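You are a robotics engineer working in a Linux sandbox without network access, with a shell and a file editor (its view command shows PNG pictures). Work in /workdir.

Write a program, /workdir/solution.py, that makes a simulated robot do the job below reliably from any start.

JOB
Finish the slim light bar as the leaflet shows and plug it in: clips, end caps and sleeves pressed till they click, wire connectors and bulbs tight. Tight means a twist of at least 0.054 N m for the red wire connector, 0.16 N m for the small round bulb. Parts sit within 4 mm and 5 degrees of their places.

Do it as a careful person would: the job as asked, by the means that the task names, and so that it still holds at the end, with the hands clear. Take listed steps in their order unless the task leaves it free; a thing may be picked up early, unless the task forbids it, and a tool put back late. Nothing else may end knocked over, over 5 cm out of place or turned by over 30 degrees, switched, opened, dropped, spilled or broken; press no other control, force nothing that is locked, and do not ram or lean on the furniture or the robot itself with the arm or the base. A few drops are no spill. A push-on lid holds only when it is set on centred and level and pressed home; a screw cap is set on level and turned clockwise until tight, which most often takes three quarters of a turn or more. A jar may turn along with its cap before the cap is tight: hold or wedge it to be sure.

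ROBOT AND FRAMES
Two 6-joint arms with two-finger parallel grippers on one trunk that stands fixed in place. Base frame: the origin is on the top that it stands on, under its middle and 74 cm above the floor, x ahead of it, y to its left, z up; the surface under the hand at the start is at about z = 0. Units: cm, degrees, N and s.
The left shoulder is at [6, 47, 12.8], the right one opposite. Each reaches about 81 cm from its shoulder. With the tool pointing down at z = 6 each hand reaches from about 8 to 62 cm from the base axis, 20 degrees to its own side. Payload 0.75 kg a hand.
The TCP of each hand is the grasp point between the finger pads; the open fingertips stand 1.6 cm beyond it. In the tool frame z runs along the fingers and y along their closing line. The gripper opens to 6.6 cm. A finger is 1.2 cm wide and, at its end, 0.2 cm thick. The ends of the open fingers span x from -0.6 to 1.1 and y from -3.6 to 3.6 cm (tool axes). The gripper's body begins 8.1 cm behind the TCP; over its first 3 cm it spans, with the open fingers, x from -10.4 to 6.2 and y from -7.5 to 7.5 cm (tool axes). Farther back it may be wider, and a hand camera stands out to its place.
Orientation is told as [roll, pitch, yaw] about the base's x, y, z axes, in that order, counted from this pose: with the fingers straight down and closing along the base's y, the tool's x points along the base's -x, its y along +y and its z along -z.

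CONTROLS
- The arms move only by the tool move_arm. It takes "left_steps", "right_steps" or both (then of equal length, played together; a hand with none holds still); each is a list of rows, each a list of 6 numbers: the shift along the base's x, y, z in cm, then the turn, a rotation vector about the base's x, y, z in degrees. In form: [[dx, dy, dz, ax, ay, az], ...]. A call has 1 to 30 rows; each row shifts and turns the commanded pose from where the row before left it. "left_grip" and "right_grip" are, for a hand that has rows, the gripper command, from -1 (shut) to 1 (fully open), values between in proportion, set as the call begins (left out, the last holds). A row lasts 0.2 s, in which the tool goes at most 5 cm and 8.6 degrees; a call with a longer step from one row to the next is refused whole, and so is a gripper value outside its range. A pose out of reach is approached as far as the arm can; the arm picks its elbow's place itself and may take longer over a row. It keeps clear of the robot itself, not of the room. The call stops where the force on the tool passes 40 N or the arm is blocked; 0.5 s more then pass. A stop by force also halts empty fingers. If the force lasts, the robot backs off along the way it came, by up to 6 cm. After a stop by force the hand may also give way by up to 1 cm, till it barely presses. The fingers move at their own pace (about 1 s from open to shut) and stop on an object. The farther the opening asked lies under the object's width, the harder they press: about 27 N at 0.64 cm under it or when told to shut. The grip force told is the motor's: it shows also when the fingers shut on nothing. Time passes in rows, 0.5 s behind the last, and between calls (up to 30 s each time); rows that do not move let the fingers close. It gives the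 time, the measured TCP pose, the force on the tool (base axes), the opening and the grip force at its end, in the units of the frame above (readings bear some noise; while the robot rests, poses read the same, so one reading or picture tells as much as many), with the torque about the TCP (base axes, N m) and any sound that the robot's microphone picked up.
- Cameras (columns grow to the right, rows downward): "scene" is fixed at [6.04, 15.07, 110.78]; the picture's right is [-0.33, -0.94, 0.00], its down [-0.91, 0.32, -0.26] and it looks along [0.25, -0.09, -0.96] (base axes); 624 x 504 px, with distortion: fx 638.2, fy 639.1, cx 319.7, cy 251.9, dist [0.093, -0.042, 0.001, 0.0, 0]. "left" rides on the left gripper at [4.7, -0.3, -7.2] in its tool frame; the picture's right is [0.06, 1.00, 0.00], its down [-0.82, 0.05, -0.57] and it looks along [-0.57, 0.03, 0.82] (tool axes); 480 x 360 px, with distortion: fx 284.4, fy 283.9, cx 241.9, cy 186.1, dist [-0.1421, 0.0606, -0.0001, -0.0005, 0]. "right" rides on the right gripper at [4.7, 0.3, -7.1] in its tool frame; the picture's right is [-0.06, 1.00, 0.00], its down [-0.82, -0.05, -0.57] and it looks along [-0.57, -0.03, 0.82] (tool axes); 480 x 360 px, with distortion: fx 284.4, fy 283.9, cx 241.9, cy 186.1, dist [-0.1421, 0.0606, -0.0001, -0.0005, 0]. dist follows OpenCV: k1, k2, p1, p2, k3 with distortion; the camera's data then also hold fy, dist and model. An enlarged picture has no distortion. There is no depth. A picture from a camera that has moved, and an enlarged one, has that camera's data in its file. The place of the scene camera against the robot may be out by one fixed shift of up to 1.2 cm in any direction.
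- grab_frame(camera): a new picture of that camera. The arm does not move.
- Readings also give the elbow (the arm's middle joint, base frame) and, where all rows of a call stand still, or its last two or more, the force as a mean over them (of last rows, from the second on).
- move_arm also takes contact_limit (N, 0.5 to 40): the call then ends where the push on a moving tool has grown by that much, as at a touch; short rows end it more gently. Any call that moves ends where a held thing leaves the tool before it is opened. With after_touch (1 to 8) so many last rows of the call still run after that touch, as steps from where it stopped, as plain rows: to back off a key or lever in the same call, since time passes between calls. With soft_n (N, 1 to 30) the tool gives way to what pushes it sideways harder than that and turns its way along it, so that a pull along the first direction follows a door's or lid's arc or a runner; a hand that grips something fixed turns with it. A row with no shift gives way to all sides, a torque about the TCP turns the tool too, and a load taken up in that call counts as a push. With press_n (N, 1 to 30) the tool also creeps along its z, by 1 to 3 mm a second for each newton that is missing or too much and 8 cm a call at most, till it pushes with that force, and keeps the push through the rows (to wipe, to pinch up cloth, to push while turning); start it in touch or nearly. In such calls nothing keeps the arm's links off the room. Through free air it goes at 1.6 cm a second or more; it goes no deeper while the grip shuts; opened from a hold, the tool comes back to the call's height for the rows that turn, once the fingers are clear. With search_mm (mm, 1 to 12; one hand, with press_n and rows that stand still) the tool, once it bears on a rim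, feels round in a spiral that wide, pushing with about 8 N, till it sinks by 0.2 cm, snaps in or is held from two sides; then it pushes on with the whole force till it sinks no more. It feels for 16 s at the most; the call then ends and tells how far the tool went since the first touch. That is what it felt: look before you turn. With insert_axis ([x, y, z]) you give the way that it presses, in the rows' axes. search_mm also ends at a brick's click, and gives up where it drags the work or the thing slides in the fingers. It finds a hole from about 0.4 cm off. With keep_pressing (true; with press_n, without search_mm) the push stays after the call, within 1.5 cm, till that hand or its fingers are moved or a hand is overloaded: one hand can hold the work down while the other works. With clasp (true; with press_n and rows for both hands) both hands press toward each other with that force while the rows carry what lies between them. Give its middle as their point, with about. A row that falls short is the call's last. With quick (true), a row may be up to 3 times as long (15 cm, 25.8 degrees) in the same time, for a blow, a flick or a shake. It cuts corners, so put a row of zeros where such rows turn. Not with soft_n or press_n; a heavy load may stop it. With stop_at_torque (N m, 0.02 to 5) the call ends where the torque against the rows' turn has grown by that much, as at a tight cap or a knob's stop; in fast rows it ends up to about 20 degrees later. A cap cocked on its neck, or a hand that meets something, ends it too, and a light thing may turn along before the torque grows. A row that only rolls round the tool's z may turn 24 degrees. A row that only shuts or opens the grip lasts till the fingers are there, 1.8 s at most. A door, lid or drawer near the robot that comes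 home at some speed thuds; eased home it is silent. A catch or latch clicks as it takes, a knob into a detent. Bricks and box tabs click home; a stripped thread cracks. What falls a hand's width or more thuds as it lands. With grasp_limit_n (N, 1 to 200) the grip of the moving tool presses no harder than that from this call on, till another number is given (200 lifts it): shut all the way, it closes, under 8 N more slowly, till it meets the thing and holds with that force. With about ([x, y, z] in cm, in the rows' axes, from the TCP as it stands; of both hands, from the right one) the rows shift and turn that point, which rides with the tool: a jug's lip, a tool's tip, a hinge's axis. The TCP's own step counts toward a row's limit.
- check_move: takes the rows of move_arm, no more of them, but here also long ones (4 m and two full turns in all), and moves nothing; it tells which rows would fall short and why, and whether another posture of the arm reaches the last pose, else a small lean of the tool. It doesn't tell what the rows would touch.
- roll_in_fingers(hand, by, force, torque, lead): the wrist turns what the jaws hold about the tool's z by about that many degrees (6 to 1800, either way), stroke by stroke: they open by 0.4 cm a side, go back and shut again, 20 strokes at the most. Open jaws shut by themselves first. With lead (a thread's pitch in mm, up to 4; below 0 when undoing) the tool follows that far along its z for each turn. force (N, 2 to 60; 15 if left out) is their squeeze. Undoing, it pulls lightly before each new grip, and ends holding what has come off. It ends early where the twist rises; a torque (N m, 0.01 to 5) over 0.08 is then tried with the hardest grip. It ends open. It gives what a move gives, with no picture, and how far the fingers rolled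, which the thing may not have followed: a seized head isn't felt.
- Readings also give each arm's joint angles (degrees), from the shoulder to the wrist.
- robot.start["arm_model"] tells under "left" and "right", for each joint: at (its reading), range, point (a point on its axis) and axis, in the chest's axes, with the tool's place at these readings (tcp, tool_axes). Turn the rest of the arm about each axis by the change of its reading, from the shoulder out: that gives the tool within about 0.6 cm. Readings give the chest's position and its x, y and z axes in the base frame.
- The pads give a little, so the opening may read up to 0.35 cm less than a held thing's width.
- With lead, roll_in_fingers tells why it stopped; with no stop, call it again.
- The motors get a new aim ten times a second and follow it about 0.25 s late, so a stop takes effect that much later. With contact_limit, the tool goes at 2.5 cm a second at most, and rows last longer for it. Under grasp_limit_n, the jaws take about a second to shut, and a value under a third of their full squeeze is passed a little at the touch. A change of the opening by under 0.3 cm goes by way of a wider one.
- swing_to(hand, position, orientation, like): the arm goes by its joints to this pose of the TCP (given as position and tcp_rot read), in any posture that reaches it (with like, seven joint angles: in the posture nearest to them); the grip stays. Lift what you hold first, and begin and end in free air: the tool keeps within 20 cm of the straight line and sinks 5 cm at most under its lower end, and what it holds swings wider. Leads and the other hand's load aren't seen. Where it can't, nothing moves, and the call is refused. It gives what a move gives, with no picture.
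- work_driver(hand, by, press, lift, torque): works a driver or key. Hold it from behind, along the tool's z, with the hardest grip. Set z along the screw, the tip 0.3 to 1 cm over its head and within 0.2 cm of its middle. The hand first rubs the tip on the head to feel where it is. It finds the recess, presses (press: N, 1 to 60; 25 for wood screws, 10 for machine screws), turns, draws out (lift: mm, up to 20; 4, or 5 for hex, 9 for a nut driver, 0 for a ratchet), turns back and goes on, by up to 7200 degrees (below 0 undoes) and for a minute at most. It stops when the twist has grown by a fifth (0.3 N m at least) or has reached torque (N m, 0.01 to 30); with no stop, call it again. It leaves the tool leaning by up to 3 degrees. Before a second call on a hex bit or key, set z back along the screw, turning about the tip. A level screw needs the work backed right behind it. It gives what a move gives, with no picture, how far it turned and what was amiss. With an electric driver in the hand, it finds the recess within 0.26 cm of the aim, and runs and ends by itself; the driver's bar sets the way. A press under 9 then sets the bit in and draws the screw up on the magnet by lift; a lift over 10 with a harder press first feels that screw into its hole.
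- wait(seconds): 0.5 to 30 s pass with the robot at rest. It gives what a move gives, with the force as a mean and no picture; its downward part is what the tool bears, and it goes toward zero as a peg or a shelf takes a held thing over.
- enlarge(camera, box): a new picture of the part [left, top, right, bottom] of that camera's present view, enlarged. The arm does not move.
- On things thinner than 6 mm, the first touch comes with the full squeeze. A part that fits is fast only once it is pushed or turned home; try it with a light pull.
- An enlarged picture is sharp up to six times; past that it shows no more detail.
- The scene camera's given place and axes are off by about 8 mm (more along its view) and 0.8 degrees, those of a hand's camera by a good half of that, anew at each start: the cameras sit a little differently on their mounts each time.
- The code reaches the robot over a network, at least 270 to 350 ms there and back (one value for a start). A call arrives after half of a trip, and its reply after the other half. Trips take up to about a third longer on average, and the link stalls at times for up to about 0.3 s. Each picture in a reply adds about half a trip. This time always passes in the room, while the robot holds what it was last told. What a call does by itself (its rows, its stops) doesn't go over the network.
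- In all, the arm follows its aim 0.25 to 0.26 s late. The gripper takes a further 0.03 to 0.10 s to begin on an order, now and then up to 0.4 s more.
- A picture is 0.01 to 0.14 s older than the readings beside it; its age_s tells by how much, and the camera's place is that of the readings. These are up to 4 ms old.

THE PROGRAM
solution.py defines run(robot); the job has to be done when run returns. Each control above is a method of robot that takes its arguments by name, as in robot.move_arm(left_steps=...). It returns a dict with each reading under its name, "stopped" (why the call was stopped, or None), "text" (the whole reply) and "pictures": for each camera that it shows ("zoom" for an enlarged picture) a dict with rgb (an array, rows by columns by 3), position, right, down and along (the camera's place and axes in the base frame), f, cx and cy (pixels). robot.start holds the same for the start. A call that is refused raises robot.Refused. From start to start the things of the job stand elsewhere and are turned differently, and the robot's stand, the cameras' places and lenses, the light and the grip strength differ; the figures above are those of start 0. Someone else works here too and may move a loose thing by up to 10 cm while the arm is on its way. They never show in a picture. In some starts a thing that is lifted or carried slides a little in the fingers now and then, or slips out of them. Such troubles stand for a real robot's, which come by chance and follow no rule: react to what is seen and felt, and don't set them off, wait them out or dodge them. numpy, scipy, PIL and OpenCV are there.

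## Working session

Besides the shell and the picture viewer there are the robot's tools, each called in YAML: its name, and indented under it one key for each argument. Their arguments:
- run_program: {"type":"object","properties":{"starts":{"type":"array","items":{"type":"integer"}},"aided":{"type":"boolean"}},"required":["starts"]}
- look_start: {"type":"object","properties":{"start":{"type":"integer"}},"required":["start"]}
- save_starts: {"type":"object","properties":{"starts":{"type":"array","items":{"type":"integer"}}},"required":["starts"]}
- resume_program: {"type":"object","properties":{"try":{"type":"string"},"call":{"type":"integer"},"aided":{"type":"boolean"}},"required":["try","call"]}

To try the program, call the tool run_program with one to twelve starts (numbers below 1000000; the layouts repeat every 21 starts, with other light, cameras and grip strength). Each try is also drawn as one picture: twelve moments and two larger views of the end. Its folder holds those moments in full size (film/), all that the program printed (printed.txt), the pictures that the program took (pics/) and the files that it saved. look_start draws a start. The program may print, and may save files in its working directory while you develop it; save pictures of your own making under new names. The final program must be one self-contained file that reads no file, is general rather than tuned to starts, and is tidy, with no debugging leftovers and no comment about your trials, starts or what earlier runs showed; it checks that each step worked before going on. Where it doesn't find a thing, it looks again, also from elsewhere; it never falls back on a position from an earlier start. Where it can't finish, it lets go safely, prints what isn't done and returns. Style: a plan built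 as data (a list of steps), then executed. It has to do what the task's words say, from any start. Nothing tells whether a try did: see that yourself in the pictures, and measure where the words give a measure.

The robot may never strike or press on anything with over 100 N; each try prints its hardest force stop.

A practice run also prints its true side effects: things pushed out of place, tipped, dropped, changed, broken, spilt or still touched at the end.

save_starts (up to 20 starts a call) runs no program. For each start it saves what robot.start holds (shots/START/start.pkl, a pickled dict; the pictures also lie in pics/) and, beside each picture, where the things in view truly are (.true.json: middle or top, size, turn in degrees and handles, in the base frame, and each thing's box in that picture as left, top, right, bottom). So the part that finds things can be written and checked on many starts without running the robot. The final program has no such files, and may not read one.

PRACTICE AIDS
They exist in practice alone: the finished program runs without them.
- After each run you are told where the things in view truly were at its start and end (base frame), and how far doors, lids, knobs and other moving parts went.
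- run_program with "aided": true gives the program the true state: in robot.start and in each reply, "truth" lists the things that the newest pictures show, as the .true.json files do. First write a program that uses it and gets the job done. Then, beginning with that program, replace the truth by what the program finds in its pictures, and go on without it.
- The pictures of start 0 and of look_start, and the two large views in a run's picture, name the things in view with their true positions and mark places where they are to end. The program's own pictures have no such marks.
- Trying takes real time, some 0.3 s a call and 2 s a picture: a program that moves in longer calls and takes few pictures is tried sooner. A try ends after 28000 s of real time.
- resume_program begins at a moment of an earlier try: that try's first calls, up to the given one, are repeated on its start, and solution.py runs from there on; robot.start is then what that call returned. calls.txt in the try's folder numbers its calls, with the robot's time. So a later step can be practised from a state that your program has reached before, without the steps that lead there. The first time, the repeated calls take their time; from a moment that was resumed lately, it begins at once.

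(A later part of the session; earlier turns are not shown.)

View /workdir/pics/a.png

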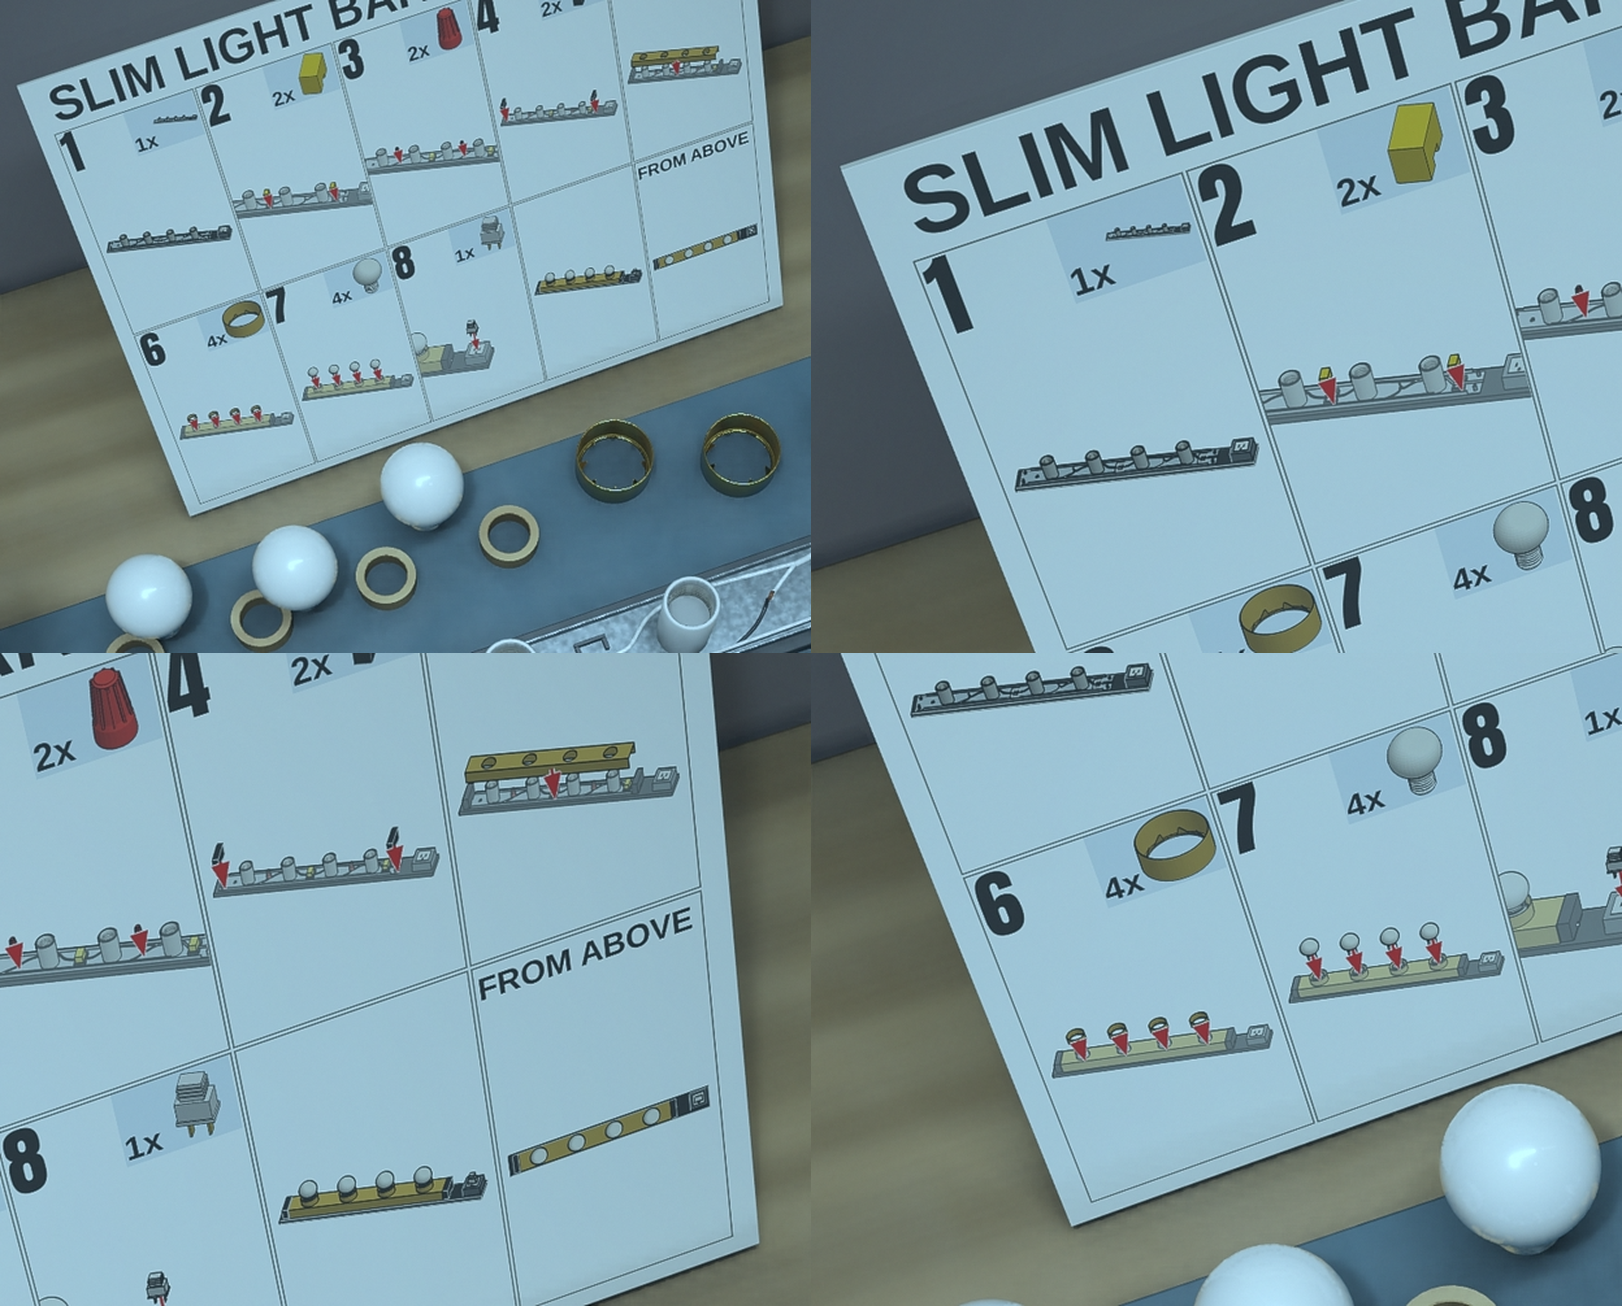

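View /workdir/pics/b.png

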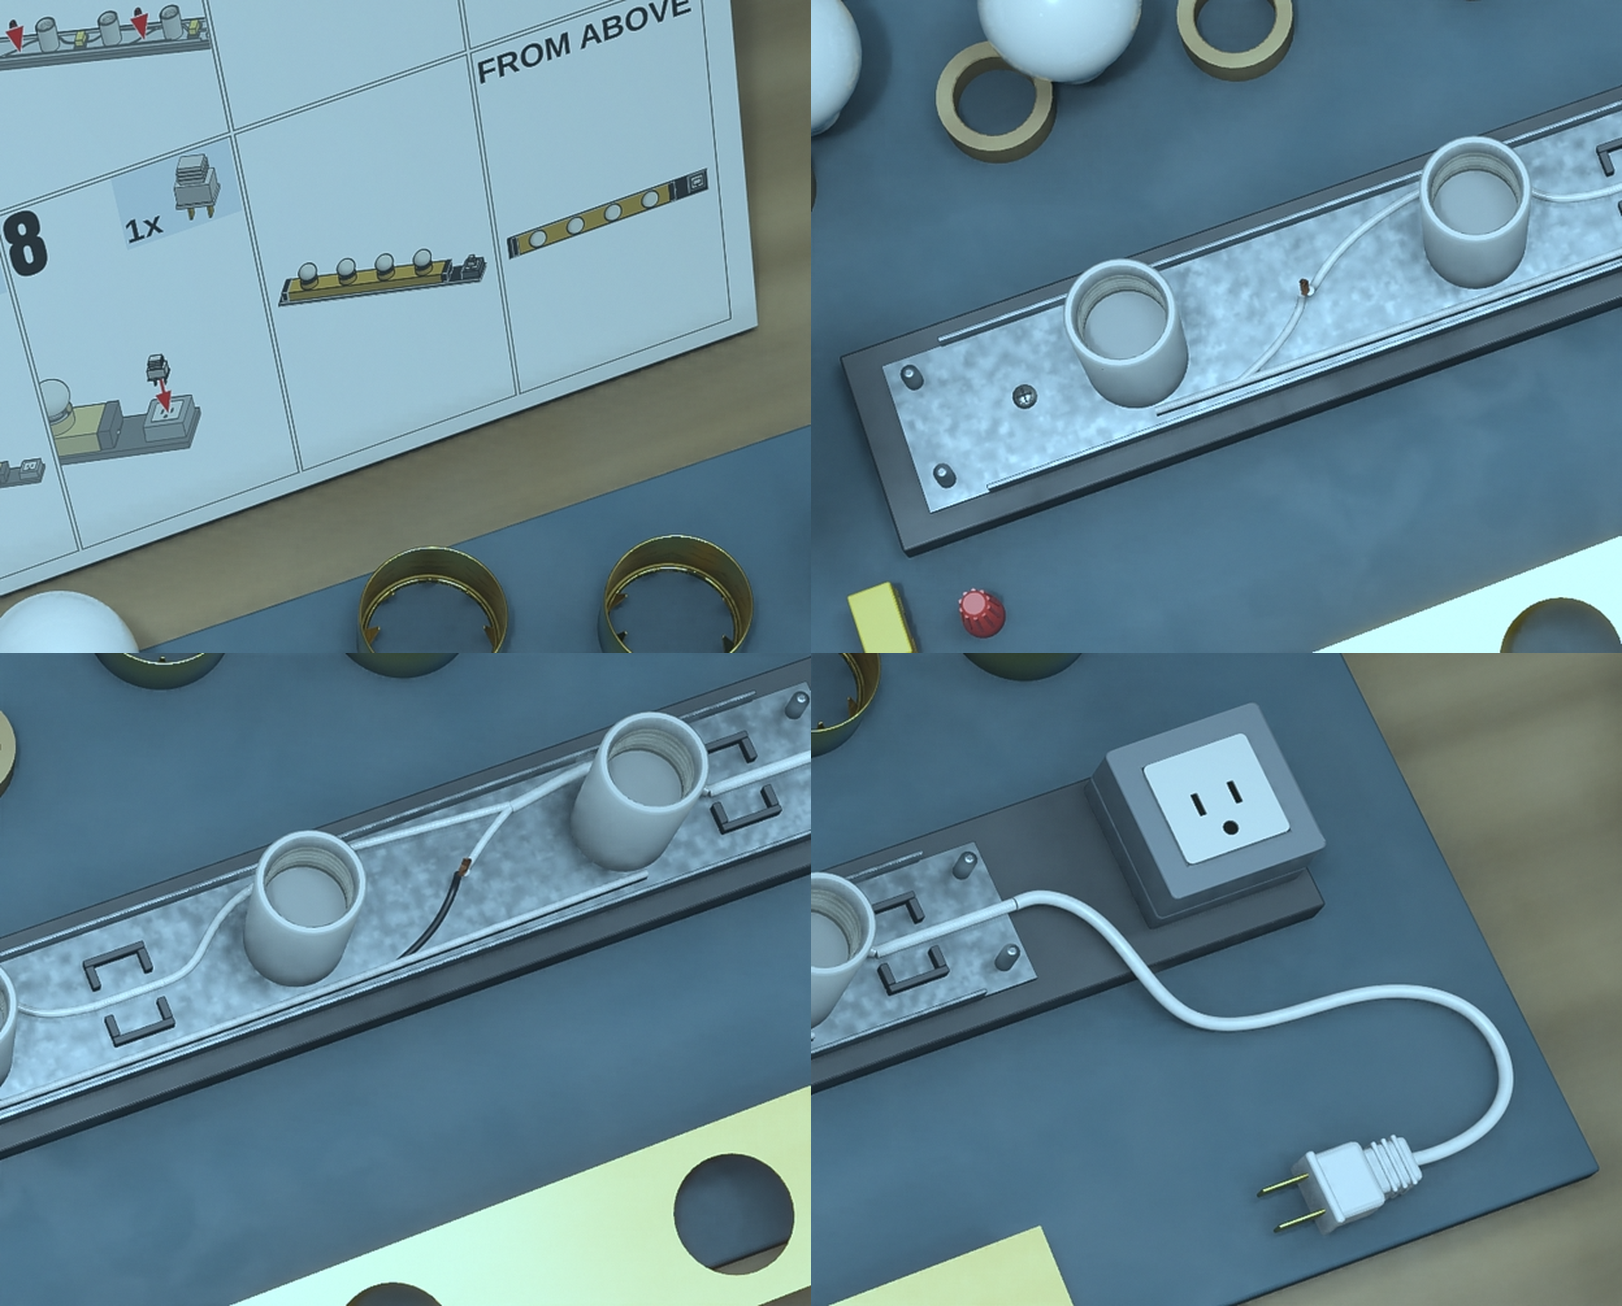

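View /workdir/runs/002_start0/film.png

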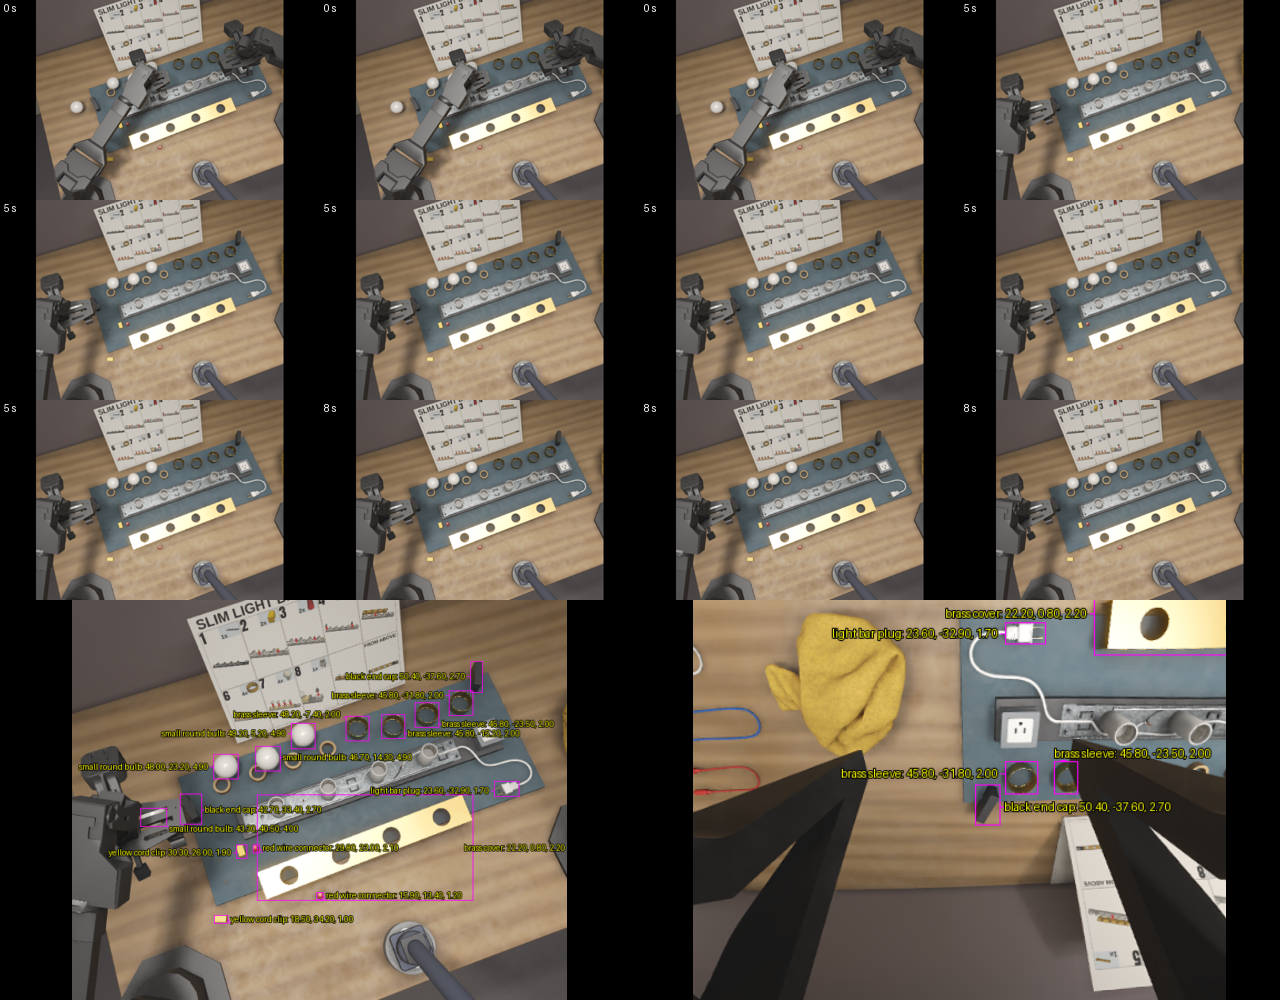

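```bash
cd /workdir; python3 -c "
import json,glob
for s in range(20):
    seen={}
    for f in glob.glob(f'shots/{s}/pics/*.true.json'):
        for t in json.load(open(f))['things']:
            seen[(t['name'],tuple(t.get('centre',t.get('top',[]))))]=t
    print('---',s, json.load(open(f'shots/{s}/pics/000_scene.json'))['position'], json.load(open(f'shots/{s}/pics/000_scene.json'))['f'])
    last=None
    for k,t in sorted(seen.items()):
        if k[0]!=last: print(('\n' if last else '')+'  '+k[0].split()[-1]+':',end='')
        last=k[0]
        print(' (%g,%g,%g y%g%s)'%(*k[1],t['yaw'],' T%g'%t['tilt'] if t['tilt'] else ''),end='')
    print()
"
```

```text
--- 0 [6.04, 15.07, 110.78] 638.2
  cap: (42.7,33.4,2.7 y101)
  cover: (22.2,0.8,2.2 y91 T9)
  sleeve: (45.8,-31.8,2 y-90) (45.8,-23.5,2 y-90) (45.8,-15.2,2 y-90) (48.2,-7.4,2 y-109)
  board: (36.3,-3.5,1.2 y-90)
  plug: (23.6,-32.9,1.7 y180 T90)
  connector: (15.9,13.4,1.2 y-175) (29.8,23,2.1 y94)
  bulb: (43.3,40.5,4 y-109) (46.7,14.3,4.9 y106) (48,23.2,4.9 y-160) (49.2,5.2,4.9 y-11)
  clip: (18.5,34.2,1 y158) (30.3,26,1.9 y-90)
--- 1 [-25.98, 45.08, 125.37] 672.1
  cap: (39.2,33.7,1.8 y-32) (43.2,-50.5,0.8 y-92 T90)
  cover: (22,0.2,2.7 y-89)
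  sleeve: (40.8,-36.8,2 y-90) (40.8,-28.5,2 y-90) (40.8,-20.2,2 y-90) (40.8,-11.9,2 y-90)
  plug: (18.6,-37.9,1.7 y180 T90)
  connector: (3.5,34,1.2 y-35) (38.4,1.1,2.1 y79)
  bulb: (38.5,24.5,4.9 y-117) (40.8,-4.3,4.9 y-90) (44.6,4.6,4.9 y-70) (53.4,22.1,4 y-179)
  clip: (17,28.1,1.9 y-55) (29,26.7,1.9 y134)
--- 2 [7.82, -7.18, 113.71] 594.7
  cap: (50.4,-47.7,2.4 y-138 T15) (52,28.1,2.5 y124 T15)
  cover: (25.8,-6.5,2.7 y-90)
  sleeve: (45.8,-36.8,2 y-90) (45.8,-28.5,2 y-90) (45.8,-11.9,2 y-90) (48.3,-20.3,2 y-157)
  plug: (23.6,-37.9,1.7 y180 T90)
  connector: (19.8,21.9,1.2 y-58) (45,26.3,2.1 y-136)
  bulb: (39,35,4 y20) (45.8,-4.3,4.9 y-90) (47.7,9.8,4.9 y-9) (52.2,37,4 y-130)
  clip: (24.8,21,1.9 y-90) (30.3,21,1.9 y-90)
--- 3 [-13.95, 78.37, 125.24] 672.1
  cap: (36.4,39.5,2.7 y103)
  cover: (25.8,8.5,2.7 y-90)
  sleeve: (45.2,-24.8,2 y-24) (45.8,-13.5,2 y-90) (45.8,-5.2,2 y-90) (45.8,3.1,2 y-90)
  cord:Traceback (most recent call last):
  File "<string>", line 13, in <module>
    print(' (%g,%g,%g y%g%s)'%(*k[1],t['yaw'],' T%g'%t['tilt'] if t['tilt'] else ''),end='')
                                     ~^^^^^^^
KeyError: 'yaw'
```

View /workdir/pics/scenes1.png

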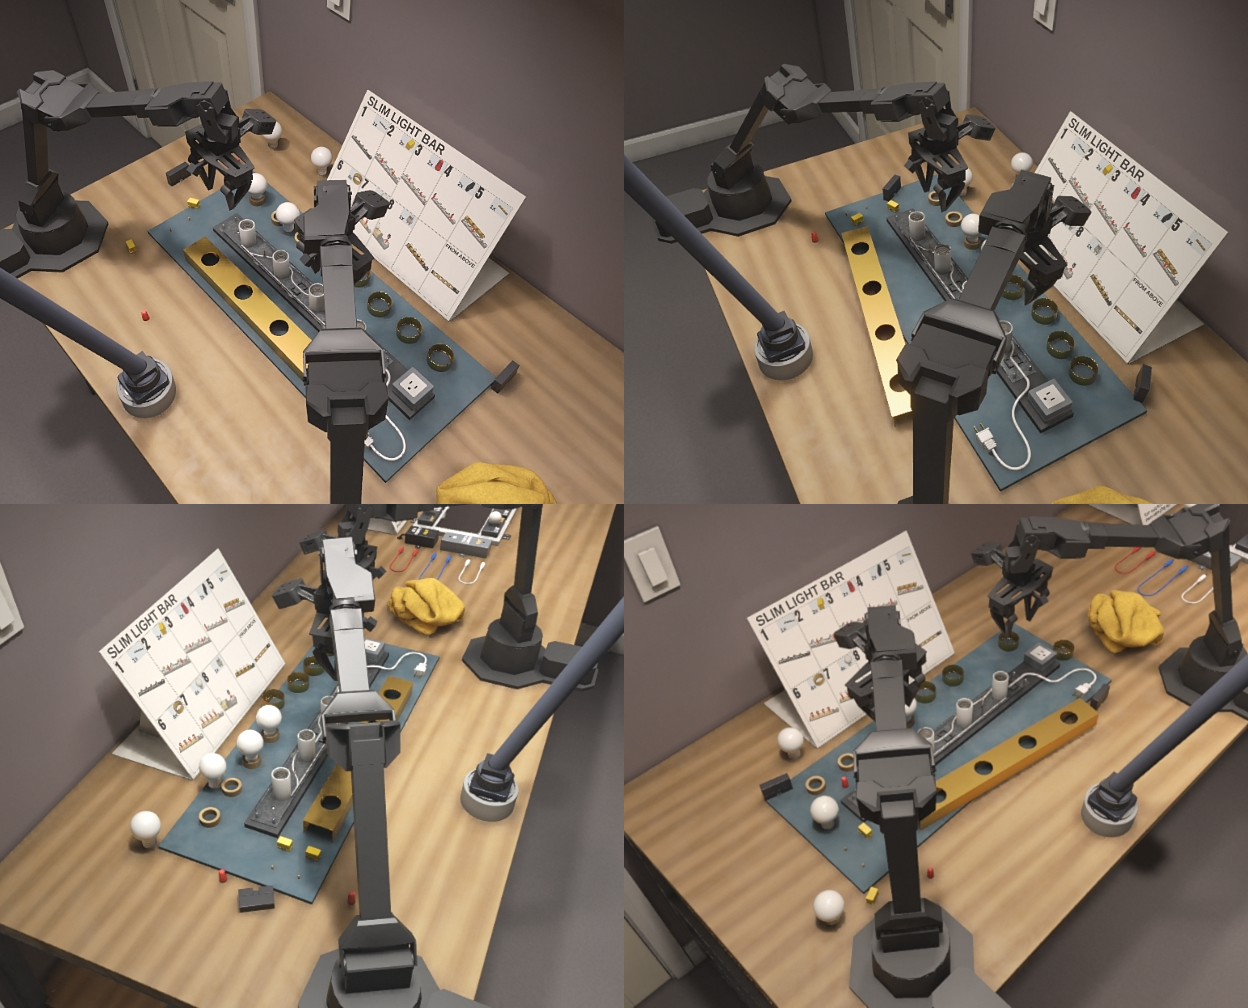

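View /workdir/pics/scenes2.png

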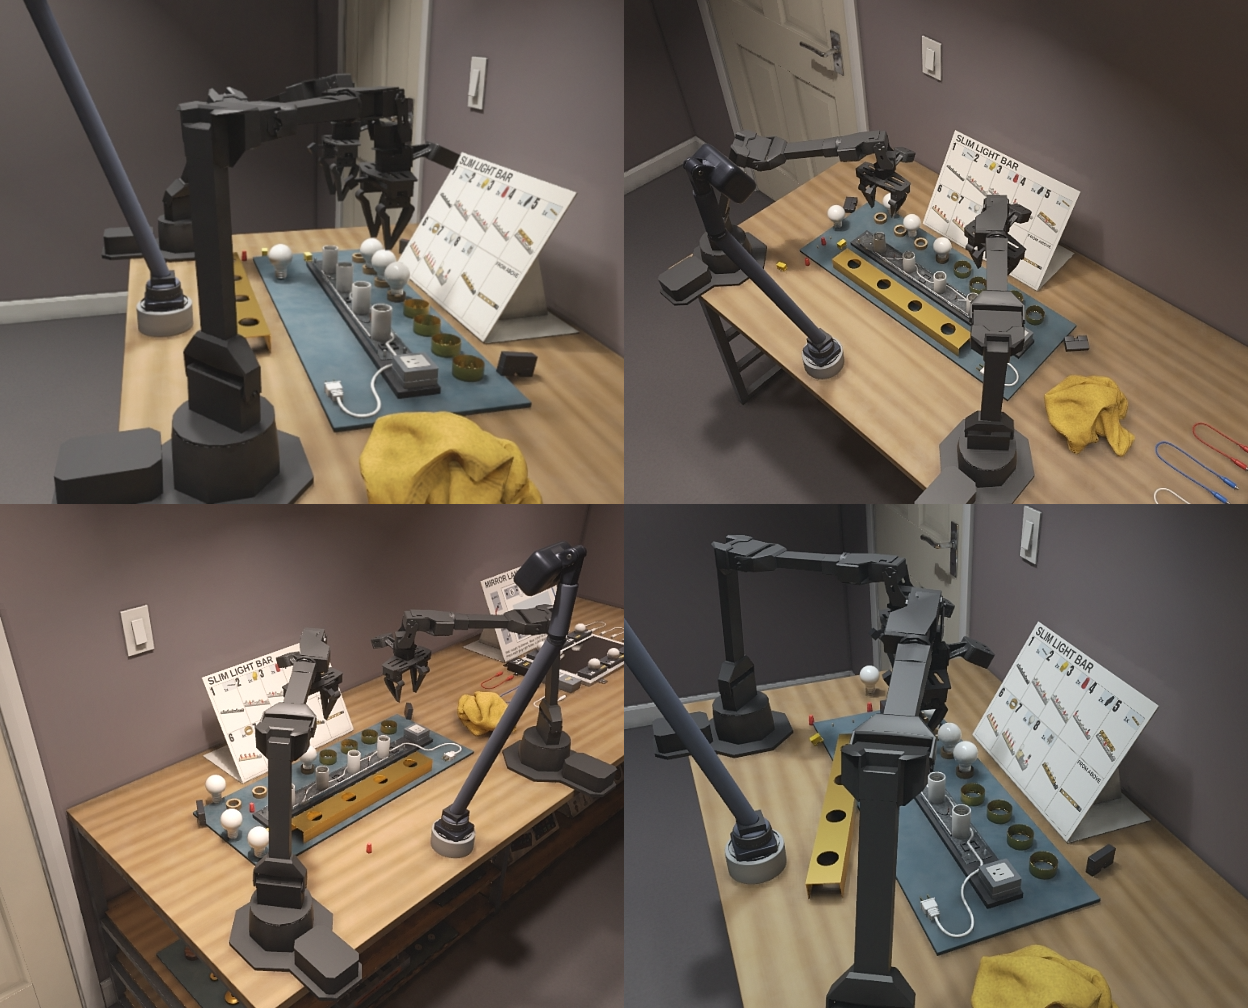

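View /workdir/pics/scenes3.png

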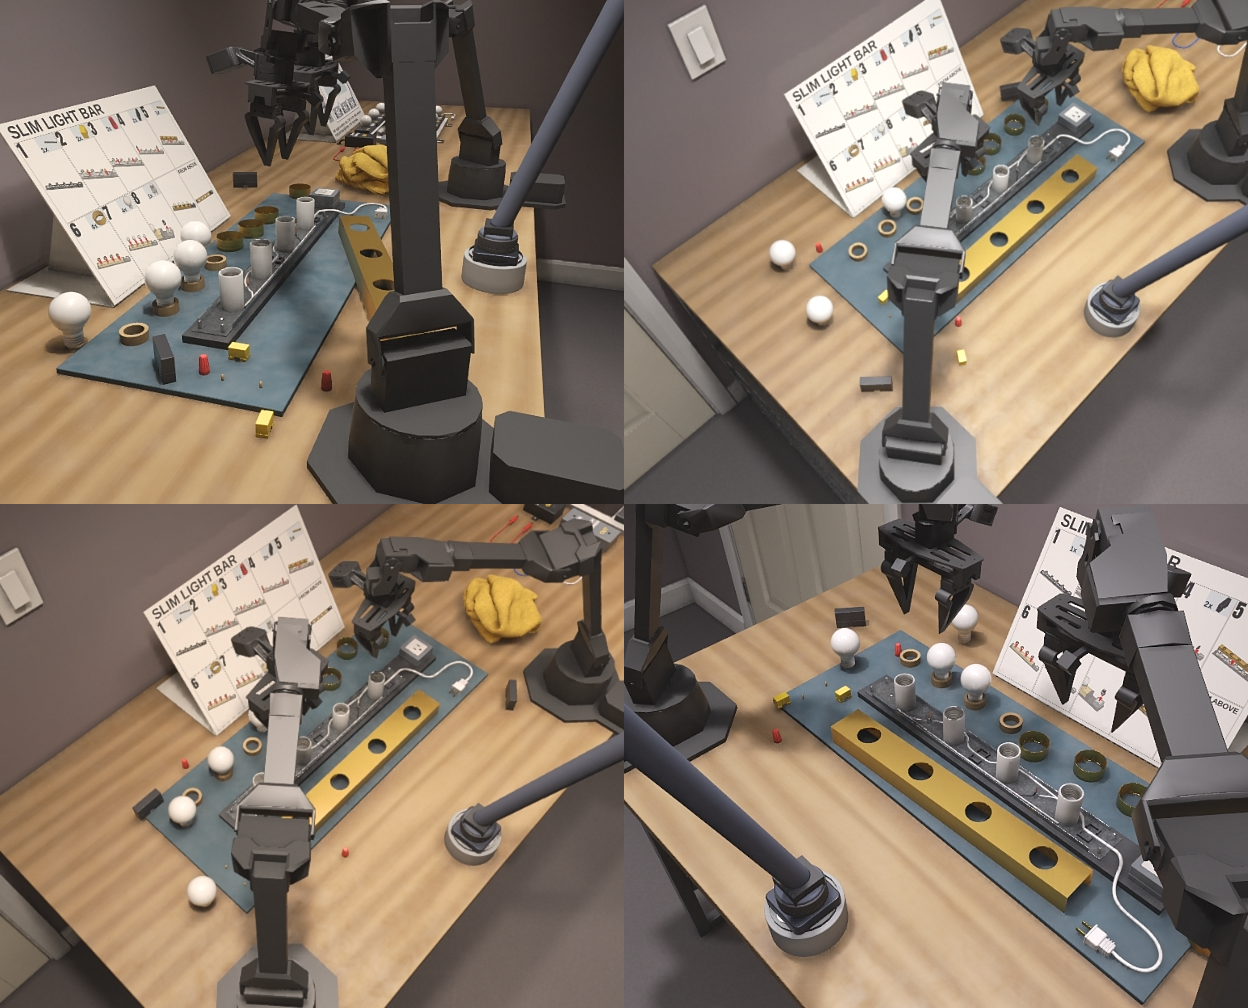

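View /workdir/pics/scenes4.png

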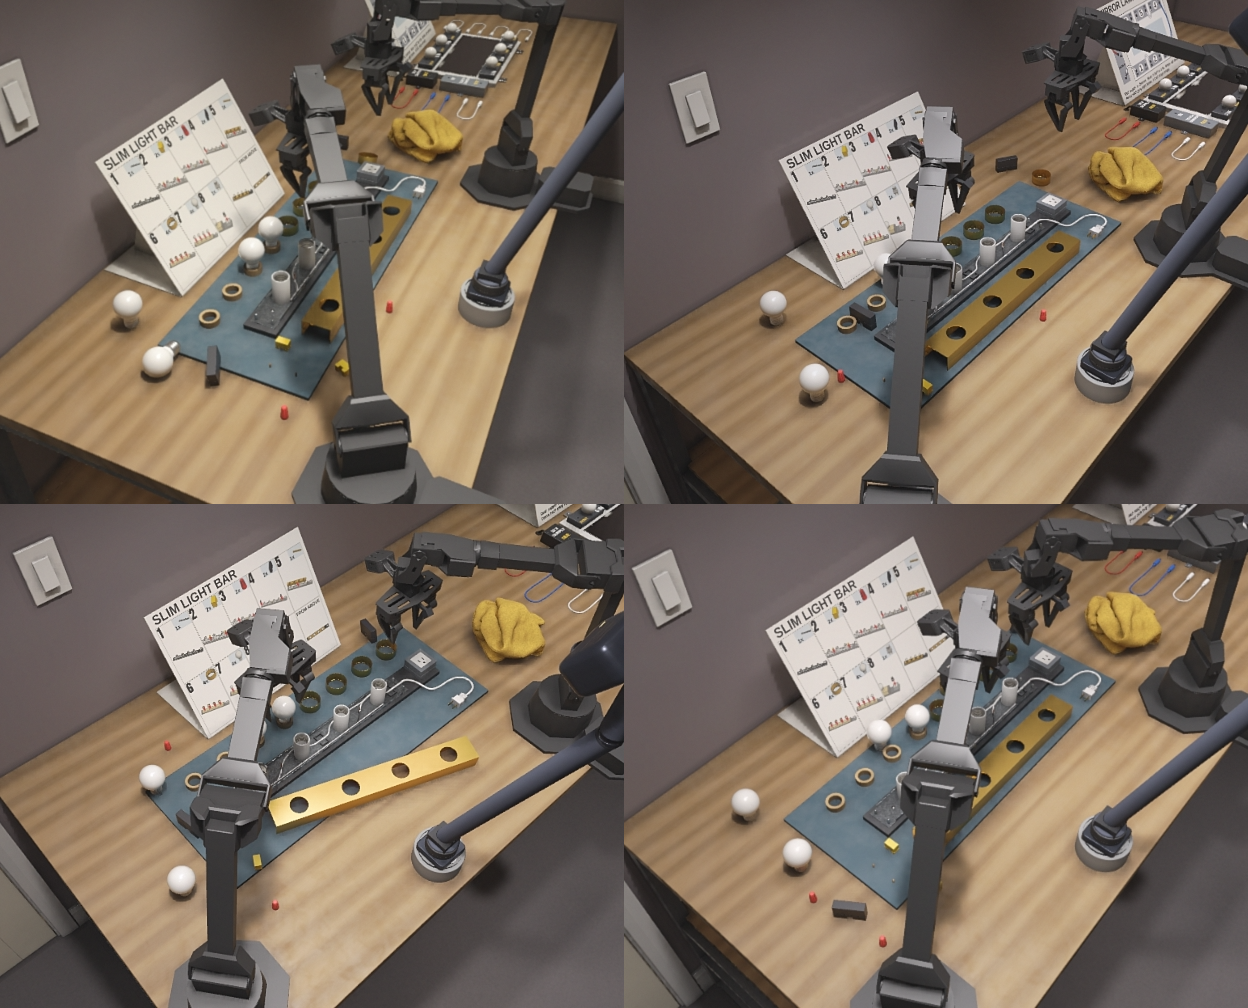

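```bash
cd /workdir; python3 -c "
import json,glob
for s in range(20):
    seen={}
    for f in glob.glob(f'shots/{s}/pics/*.true.json'):
        for t in json.load(open(f))['things']:
            if 'yaw' not in t:
                if s==3: print(t)
                continue
            seen[(t['name'],tuple(t.get('centre',t.get('top',[]))))]=t
    print('---',s, json.load(open(f'shots/{s}/pics/000_scene.json'))['position'], json.load(open(f'shots/{s}/pics/000_scene.json'))['f'],end='')
    last=None
    for k,t in sorted(seen.items()):
        if k[0]!=last: print(' | '+k[0].split()[-1]+':',end='')
        last=k[0]
        print(' (%g,%g,%g y%g%s)'%(*k[1],t['yaw'],' T%g'%t['tilt'] if t['tilt'] else ''),end='')
    print()
"
```

```text
--- 0 [6.04, 15.07, 110.78] 638.2 | cap: (42.7,33.4,2.7 y101) | cover: (22.2,0.8,2.2 y91 T9) | sleeve: (45.8,-31.8,2 y-90) (45.8,-23.5,2 y-90) (45.8,-15.2,2 y-90) (48.2,-7.4,2 y-109) | board: (36.3,-3.5,1.2 y-90) | plug: (23.6,-32.9,1.7 y180 T90) | connector: (15.9,13.4,1.2 y-175) (29.8,23,2.1 y94) | bulb: (43.3,40.5,4 y-109) (46.7,14.3,4.9 y106) (48,23.2,4.9 y-160) (49.2,5.2,4.9 y-11) | clip: (18.5,34.2,1 y158) (30.3,26,1.9 y-90)
--- 1 [-25.98, 45.08, 125.37] 672.1 | cap: (39.2,33.7,1.8 y-32) (43.2,-50.5,0.8 y-92 T90) | cover: (22,0.2,2.7 y-89) | sleeve: (40.8,-36.8,2 y-90) (40.8,-28.5,2 y-90) (40.8,-20.2,2 y-90) (40.8,-11.9,2 y-90) | plug: (18.6,-37.9,1.7 y180 T90) | connector: (3.5,34,1.2 y-35) (38.4,1.1,2.1 y79) | bulb: (38.5,24.5,4.9 y-117) (40.8,-4.3,4.9 y-90) (44.6,4.6,4.9 y-70) (53.4,22.1,4 y-179) | clip: (17,28.1,1.9 y-55) (29,26.7,1.9 y134)
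--- 2 [7.82, -7.18, 113.71] 594.7 | cap: (50.4,-47.7,2.4 y-138 T15) (52,28.1,2.5 y124 T15) | cover: (25.8,-6.5,2.7 y-90) | sleeve: (45.8,-36.8,2 y-90) (45.8,-28.5,2 y-90) (45.8,-11.9,2 y-90) (48.3,-20.3,2 y-157) | plug: (23.6,-37.9,1.7 y180 T90) | connector: (19.8,21.9,1.2 y-58) (45,26.3,2.1 y-136) | bulb: (39,35,4 y20) (45.8,-4.3,4.9 y-90) (47.7,9.8,4.9 y-9) (52.2,37,4 y-130) | clip: (24.8,21,1.9 y-90) (30.3,21,1.9 y-90)
{'name': 'light bar cord', 'centre': [29.2, -24.4, 1.6], 'corners': [[23.6, -25.4, 1.7], [26.1, -30.1, 1.1], [35.8, -17.3, 2.5], [35.8, -16.7, 2.5]], 'top_z': 2.5, 'box': [381, 144, 450, 163]}
{'name': 'light bar cord', 'centre': [29.2, -24.4, 1.6], 'corners': [[23.6, -25.4, 1.7], [26.1, -30.1, 1.1], [35.8, -17.3, 2.5], [35.8, -16.7, 2.5]], 'top_z': 2.5, 'box': [69, -6, 225, 99]}
{'name': 'light bar cord', 'centre': [29.2, -24.4, 1.6], 'corners': [[23.6, -25.4, 1.7], [26.1, -30.1, 1.1], [35.8, -17.3, 2.5], [35.8, -16.7, 2.5]], 'top_z': 2.5}
--- 3 [-13.95, 78.37, 125.24] 672.1 | cap: (36.4,39.5,2.7 y103) | cover: (25.8,8.5,2.7 y-90) | sleeve: (45.2,-24.8,2 y-24) (45.8,-13.5,2 y-90) (45.8,-5.2,2 y-90) (45.8,3.1,2 y-90) | plug: (23.6,-22.9,1.7 y180 T90) | connector: (15,20.9,1.2 y117) (26.6,47.6,1.2 y-62) | bulb: (15.1,27.9,4 y49) (45.8,10.7,4.9 y-90) (45.8,35.6,4.9 y-90) (54.9,36.3,4 y-164) | clip: (28.6,53.3,1 y-31) (30.3,36,1.9 y-90)
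--- 4 [-16.19, -66.78, 117.11] 672.1 | cap: (36.5,44.4,1.8 y-88) (52,-42.5,1.8 y-86) | cover: (25.8,-1.5,2.7 y-90) | sleeve: (45.8,-31.8,2 y-90) (45.8,-23.5,2 y-90) (45.8,-15.2,2 y-90) (47.8,-6.8,2 y-3) | plug: (23.6,-32.9,1.7 y180 T90) | connector: (8.6,14.9,1.2 y-116) | bar: (35.8,-5.9,4.4 y-90) | bulb: (45.4,13.7,4.9 y159) (45.8,25.6,4.9 y-90) (60.9,38.5,4 y52) (63.8,23.1,4 y41) | clip: (16.2,32.8,1 y-11) (33.6,33.8,1.9 y-152)
--- 5 [-11.11, -81.96, 105.51] 672.1 | cap: (37.8,32.9,2.7 y125) (53.4,-37.4,2.3 y132 T12) | cover: (19,-1,2.5 y-102 T5) | sleeve: (45.8,-23.5,2 y-90) (45.8,-6.9,2 y-90) (46,-30.2,2 y-11) (47.9,-15.3,2 y8) | board: (36.3,-3.5,1.2 y-90) | plug: (23.6,-32.9,1.7 y180 T90) | connector: (16.2,27.5,1.2 y57) | bulb: (45.8,0.7,4.9 y-90) (45.8,9,4.9 y-90) (52.6,25.7,4 y0) (67.7,23.2,4 y-109) | clip: (26.5,27.5,1.9 y99) (35.5,27.6,1.9 y25)
--- 6 [-5.12, 92.6, 97.07] 672.1 | cap: (30,37.5,0.8 y-62 T90) | cover: (25.8,-1.5,2.7 y-90) | sleeve: (46.9,-24.5,2 y11) (47.6,-17.3,2 y-79) (50,-9.4,2 y176) | plug: (23.6,-32.9,1.7 y180 T90) | connector: (15.5,31.2,1.2 y38) (37.4,35.8,1.2 y163) | bar: (35.8,-5.9,4.4 y-90) | bulb: (45.8,0.7,4.9 y-90) (45.8,9,4.9 y-90) (49.2,17.7,4.9 y52) (53.1,34.3,4 y142) | clip: (24.8,26,1.9 y-90) (30.3,26,1.9 y-90)
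--- 7 [-29.7, 75.56, 109.39] 672.1 | cap: (19.4,-23.9,1.8 y-172) (50.4,41.6,2.7 y165) | cover: (22.2,4.9,2.7 y80) | sleeve: (34.9,-30.7,2 y103) (46.4,-24.2,2 y-80) (47.8,-6.3,2 y139) (48.6,2,2 y-123) | plug: (23.6,-22.9,1.7 y180 T90) | connector: (15.4,33.4,1.2 y5) (42,31.2,2.1 y176) | bulb: (21.5,51.5,4 y-89) (36.9,39.8,4.9 y159) (45.8,10.7,4.9 y-90) (56.1,33.2,4 y-97) | clip: (19.5,43.9,1 y25) (30.3,36,1.9 y-90)
--- 8 [-0.36, -120.7, 53.68] 672.1 | cap: (53.8,-32.6,2.3 y-87 T10) (60.1,29.7,1.8 y41) | cover: (14.3,7.4,1.8 y90) | sleeve: (45.8,-31.8,2 y-90) (45.8,-23.5,2 y-90) (45.8,-15.2,2 y-90) (46.8,-7.5,2 y-59) | plug: (23.6,-32.9,1.7 y180 T90) | connector: (19.4,34.7,1.2 y-44) (60.9,35,1.2 y115) | bulb: (25.1,17.6,4.9 y-32) (45.8,0.7,4.9 y-90) (45.8,9,4.9 y-90) (45.8,17.3,4.9 y-90) | clip: (24.6,36.3,1 y172) (33.6,28,1.9 y-176)
--- 9 [-55.49, -86.47, 142.56] 672.1 | cap: (44.5,37.6,0.8 y-55 T90) (45.9,-44.8,1.2 y45 T105) | cover: (25.8,-1.5,2.7 y-90) | sleeve: (43.9,-14.1,2 y-166) (45.8,-31.8,2 y-90) (45.8,-6.9,2 y-90) (46.4,-24.4,2 y115) | plug: (23.6,-32.9,1.7 y180 T90) | connector: (19.5,28.9,1.2 y-91) (27.6,30.9,2.1 y127) | bulb: (35.3,33.1,4.9 y-7) (45.8,0.7,4.9 y-90) (47.2,13.7,4.9 y60) (49.9,24.7,4.9 y163) | clip: (13.6,32.9,1 y14) (30.3,26,1.9 y-90)
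--- 10 [-71.08, 105.13, 104.57] 672.1 | cap: (47.6,39.1,2.7 y-117) (48.4,-38.5,2.3 y47 T12) | cover: (25.8,3.5,2.7 y-90) | sleeve: (45.8,-26.8,2 y-90) (45.8,-18.5,2 y-90) (45.8,-10.2,2 y-90) (45.8,-1.9,2 y-90) | plug: (23.6,-27.9,1.7 y180 T90) | connector: (11.3,16.4,1.2 y-177) (41.4,28.1,2.1 y78) | bulb: (26.5,37,4.9 y-92) (36.2,37.7,4.9 y-63) (45.8,5.7,4.9 y-90) (50.6,32.4,4.9 y-66) | clip: (30.3,31,1.9 y-90)
--- 11 [-7.73, -96.19, 83.14] 672.1 | cap: (38.5,39.8,2.7 y179) (56.2,-24.3,1.8 y106) | cover: (17.8,8.3,2.5 y67 T3) | sleeve: (43.4,1.9,2 y5) (45.8,-21.8,2 y-90) (45.8,-13.5,2 y-90) (45.8,-5.2,2 y-90) | plug: (23.6,-22.9,1.7 y180 T90) | connector: (21.2,45.3,1.2 y27) (36.2,46.2,1.2 y-15) | bulb: (39.3,55,4 y-172) (45.8,10.7,4.9 y-90) (45.8,19,4.9 y-90) (47.2,30.9,4.9 y45) | clip: (20,35.7,1.3 y90 T25) (35.2,37.9,1.9 y18)
--- 12 [1.2, 98.69, 45.58] 616.6 | cap: (38,41.2,2.7 y-140) (60.4,-36.4,1.8 y110) | cover: (17.7,10.1,2.5 y-67 T3) | sleeve: (44.4,-31.1,2 y170) (45.8,-13.5,2 y-90) (45.8,-5.2,2 y-90) (47,2,2 y84) | plug: (23.6,-22.9,1.7 y180 T90) | connector: (18,37.6,1.2 y-61) (33.2,40.1,2.1 y-20) | bulb: (45.8,19,4.9 y-90) (45.8,27.3,4.9 y-90) (49,10.9,4.9 y42) (53.2,38.3,4 y-78) | clip: (22.3,47.3,1 y-175) (30.3,36,1.9 y-90)
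--- 13 [-20.48, 66.64, 120.7] 672.1 | cap: (21.6,42.4,1.8 y-44) (53.2,-31.1,2.3 y140 T13) | cover: (25.8,-1.5,2.7 y-90) | sleeve: (44.4,-8.3,2 y-100) (45.8,-31.8,2 y-90) (45.8,-23.5,2 y-90) (45.8,-15.2,2 y-90) | plug: (23.6,-32.9,1.7 y180 T90) | connector: (19.9,22.4,1.2 y137) (52.9,30.4,1.2 y-115) | bulb: (39.3,40.6,4 y125) (44,3.3,4.9 y104) (47.6,13.2,4.9 y93) (54.5,37.6,4 y116) | clip: (14.2,27.4,1 y56) (33.8,29.1,1.9 y2)
--- 14 [-15.04, 61.5, 120.48] 672.1 | cap: (14,-34.1,1.8 y35) (50.4,37.6,2.7 y1) | cover: (25.8,3.5,2.7 y-90) | sleeve: (45.8,-26.8,2 y-90) (45.8,-10.2,2 y-90) (48.9,-1.8,2 y95) (49,-19.5,2 y23) | plug: (23.6,-27.9,1.7 y180 T90) | connector: (16,18.5,1.2 y136) (53.2,26.1,1.2 y130) | bar: (35.8,-0.9,4.4 y-90) | bulb: (28.6,42.9,4 y-161) (42.9,34.8,4.9 y90) (45.8,22.3,4.9 y-90) (47.8,9.1,4.9 y27) | clip: (30.3,31,1.9 y-90)
--- 15 [-19.46, -45.65, 78.33] 672.1 | cap: (46.1,48.5,1.8 y-127) | cover: (26,0.5,2.7 y92) | sleeve: (34.1,-37.3,1.8 y59 T18) (43.9,-0.8,2 y-179) (45.8,-18.5,2 y-90) (46.8,-9.7,2 y64) | board: (36.3,1.5,1.2 y-90) | plug: (23.6,-27.9,1.7 y180 T90) | connector: (16.5,31.2,1.2 y136) (45.6,33.7,2.1 y-6) | bulb: (36.6,37.5,4.9 y158) (45.8,14,4.9 y-90) (45.8,22.3,4.9 y-90) (58.2,28.7,4 y77) | clip: (21.8,37.1,1.9 y-96) (30.3,31,1.9 y-90)
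--- 16 [-9.87, 100.33, 87.37] 672.1 | cap: (38.5,35.9,2.4 y27 T13) (51.2,-48.1,1.8 y-86) | cover: (25.8,-1.5,2.7 y-90) | sleeve: (40.5,-42.7,1.7 y-27 T15) (45.8,-23.5,2 y-90) (45.8,-15.2,2 y-90) (45.8,-6.9,2 y-90) | plug: (23.6,-32.9,1.7 y180 T90) | connector: (16.5,7.9,1.2 y60) (23.6,38.9,1.2 y-110) | bulb: (45.8,0.7,4.9 y-90) (45.8,9,4.9 y-90) (47.5,37.9,2.4 y-4 T83) (59,31.7,4 y135) | clip: (18.7,25.8,0.7 y71 T90) (30.3,26,1.9 y-90)
--- 17 [-32.88, 81.56, 95.09] 672.1 | cap: (44.2,17.7,2.7 y-88) (58,-50.1,1.8 y149) | cover: (25.8,-6.5,2.7 y-90) | sleeve: (45.8,-28.5,2 y-90) (45.8,-20.2,2 y-90) (45.8,-11.9,2 y-90) (47.3,-50.9,1.1 y152) | plug: (23.6,-37.9,1.7 y180 T90) | connector: (17.5,-7,1.2 y-97) (37.2,30.3,1.2 y92) | bulb: (37.2,36,4 y94) (45.8,-4.3,4.9 y-90) (48.7,6.1,4.9 y-70) (58.4,28.2,4 y-123) | clip: (23,22.9,1.9 y-90) (30.3,21,1.9 y-90)
--- 18 [-28.39, 58.85, 122.29] 672.1 | cap: (37.7,32.5,2.7 y98) (53.1,-32.9,2.4 y-106 T12) | cover: (19.9,-2.3,2.6 y71 T4) | sleeve: (45.8,-31.8,2 y-90) (45.8,-23.5,2 y-90) (45.8,-15.2,2 y-90) (45.8,-6.9,2 y-90) | plug: (23.6,-32.9,1.7 y180 T90) | connector: (13.6,30.3,1.2 y128) (57.8,24.2,1.2 y-114) | bulb: (27.6,41.1,4 y-42) (45.8,0.7,4.9 y-90) (45.8,9,4.9 y-90) (49.6,32.6,4.9 y171) | clip: (22.4,27.5,1.9 y-121) (32.4,27.7,1.9 y-176)
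--- 19 [-20.29, 73.23, 111.78] 672.1 | cap: (27.1,40.3,1.8 y123) (48.5,-42.1,2.5 y152 T15) | cover: (25.8,-1.5,2.7 y-90) | sleeve: (45.8,-31.8,2 y-90) (45.8,-23.5,2 y-90) (45.8,-6.9,2 y-90) (49.1,-14.2,2 y89) | plug: (23.6,-32.9,1.7 y180 T90) | connector: (19,40.6,1.2 y169) (34.3,42.5,1.2 y121) | bulb: (40.8,39.4,4 y-87) (45.8,0.7,4.9 y-90) (49,9.1,4.9 y-36) (56.8,38.1,4 y89) | clip: (18.8,26.6,1.2 y-88 T90) (30.3,26,1.9 y-90)
```

```bash
cd /workdir; cat > solution.py <<'E'
import numpy as np, time, os
def run(robot):
    print(os.getcwd(), os.cpu_count())
    np.set_printoptions(precision=2, suppress=True)
    cmd=np.array(robot.start['left_position'])
    def mv(d,n=1,tail=0,**k):
        nonlocal cmd
        t0=time.time()
        r=robot.move_arm(left_steps=[list(np.array(d,float)/n)]*n+[[0]*6]*tail,**k)
        cmd=cmd+np.array(d[:3])
        print(d,n,tail,'t',r['t'],'err',np.array(r['left_position'])-cmd,'rot',r['left_tcp_rot'],'F',r['left_force'],'q',r['left_joint angles'],r['stopped'],round(time.time()-t0,2))
        return r
    mv([0,0,0,0,0,0])
    mv([-8,0,-8,0,0,0],6)
    mv([0,0,0,0,0,0])
    mv([0,0,0,0,0,0],5)
    for i in range(6): mv([0.1,0,0,0,0,0])
    for i in range(10): mv([-0.1,0,0,0,0,0])
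    for i in range(6): mv([0,0.2,0,0,0,0])
    for i in range(8): mv([0,-0.2,0,0,0,0])
    for i in range(8): mv([0,0,0.2,0,0,0])
    for i in range(8): mv([0,0,-0.2,0,0,0])
    for i in range(4): mv([0,0,0,0,0,1])
    for i in range(4): mv([0,0,0,0,1,0])
    r=mv([0,0,0,0,0,0],1,left_grip=0)
    print(r['text'])
    r=robot.grab_frame(camera='left'); print(r['text'], r.keys())
    r=robot.wait(seconds=1); print(r['text'])
    r=robot.check_move(left_steps=[[0,-20,0,0,0,0],[0,-20,0,0,0,0]]); print(r)
E
```

```text
(no output)
```

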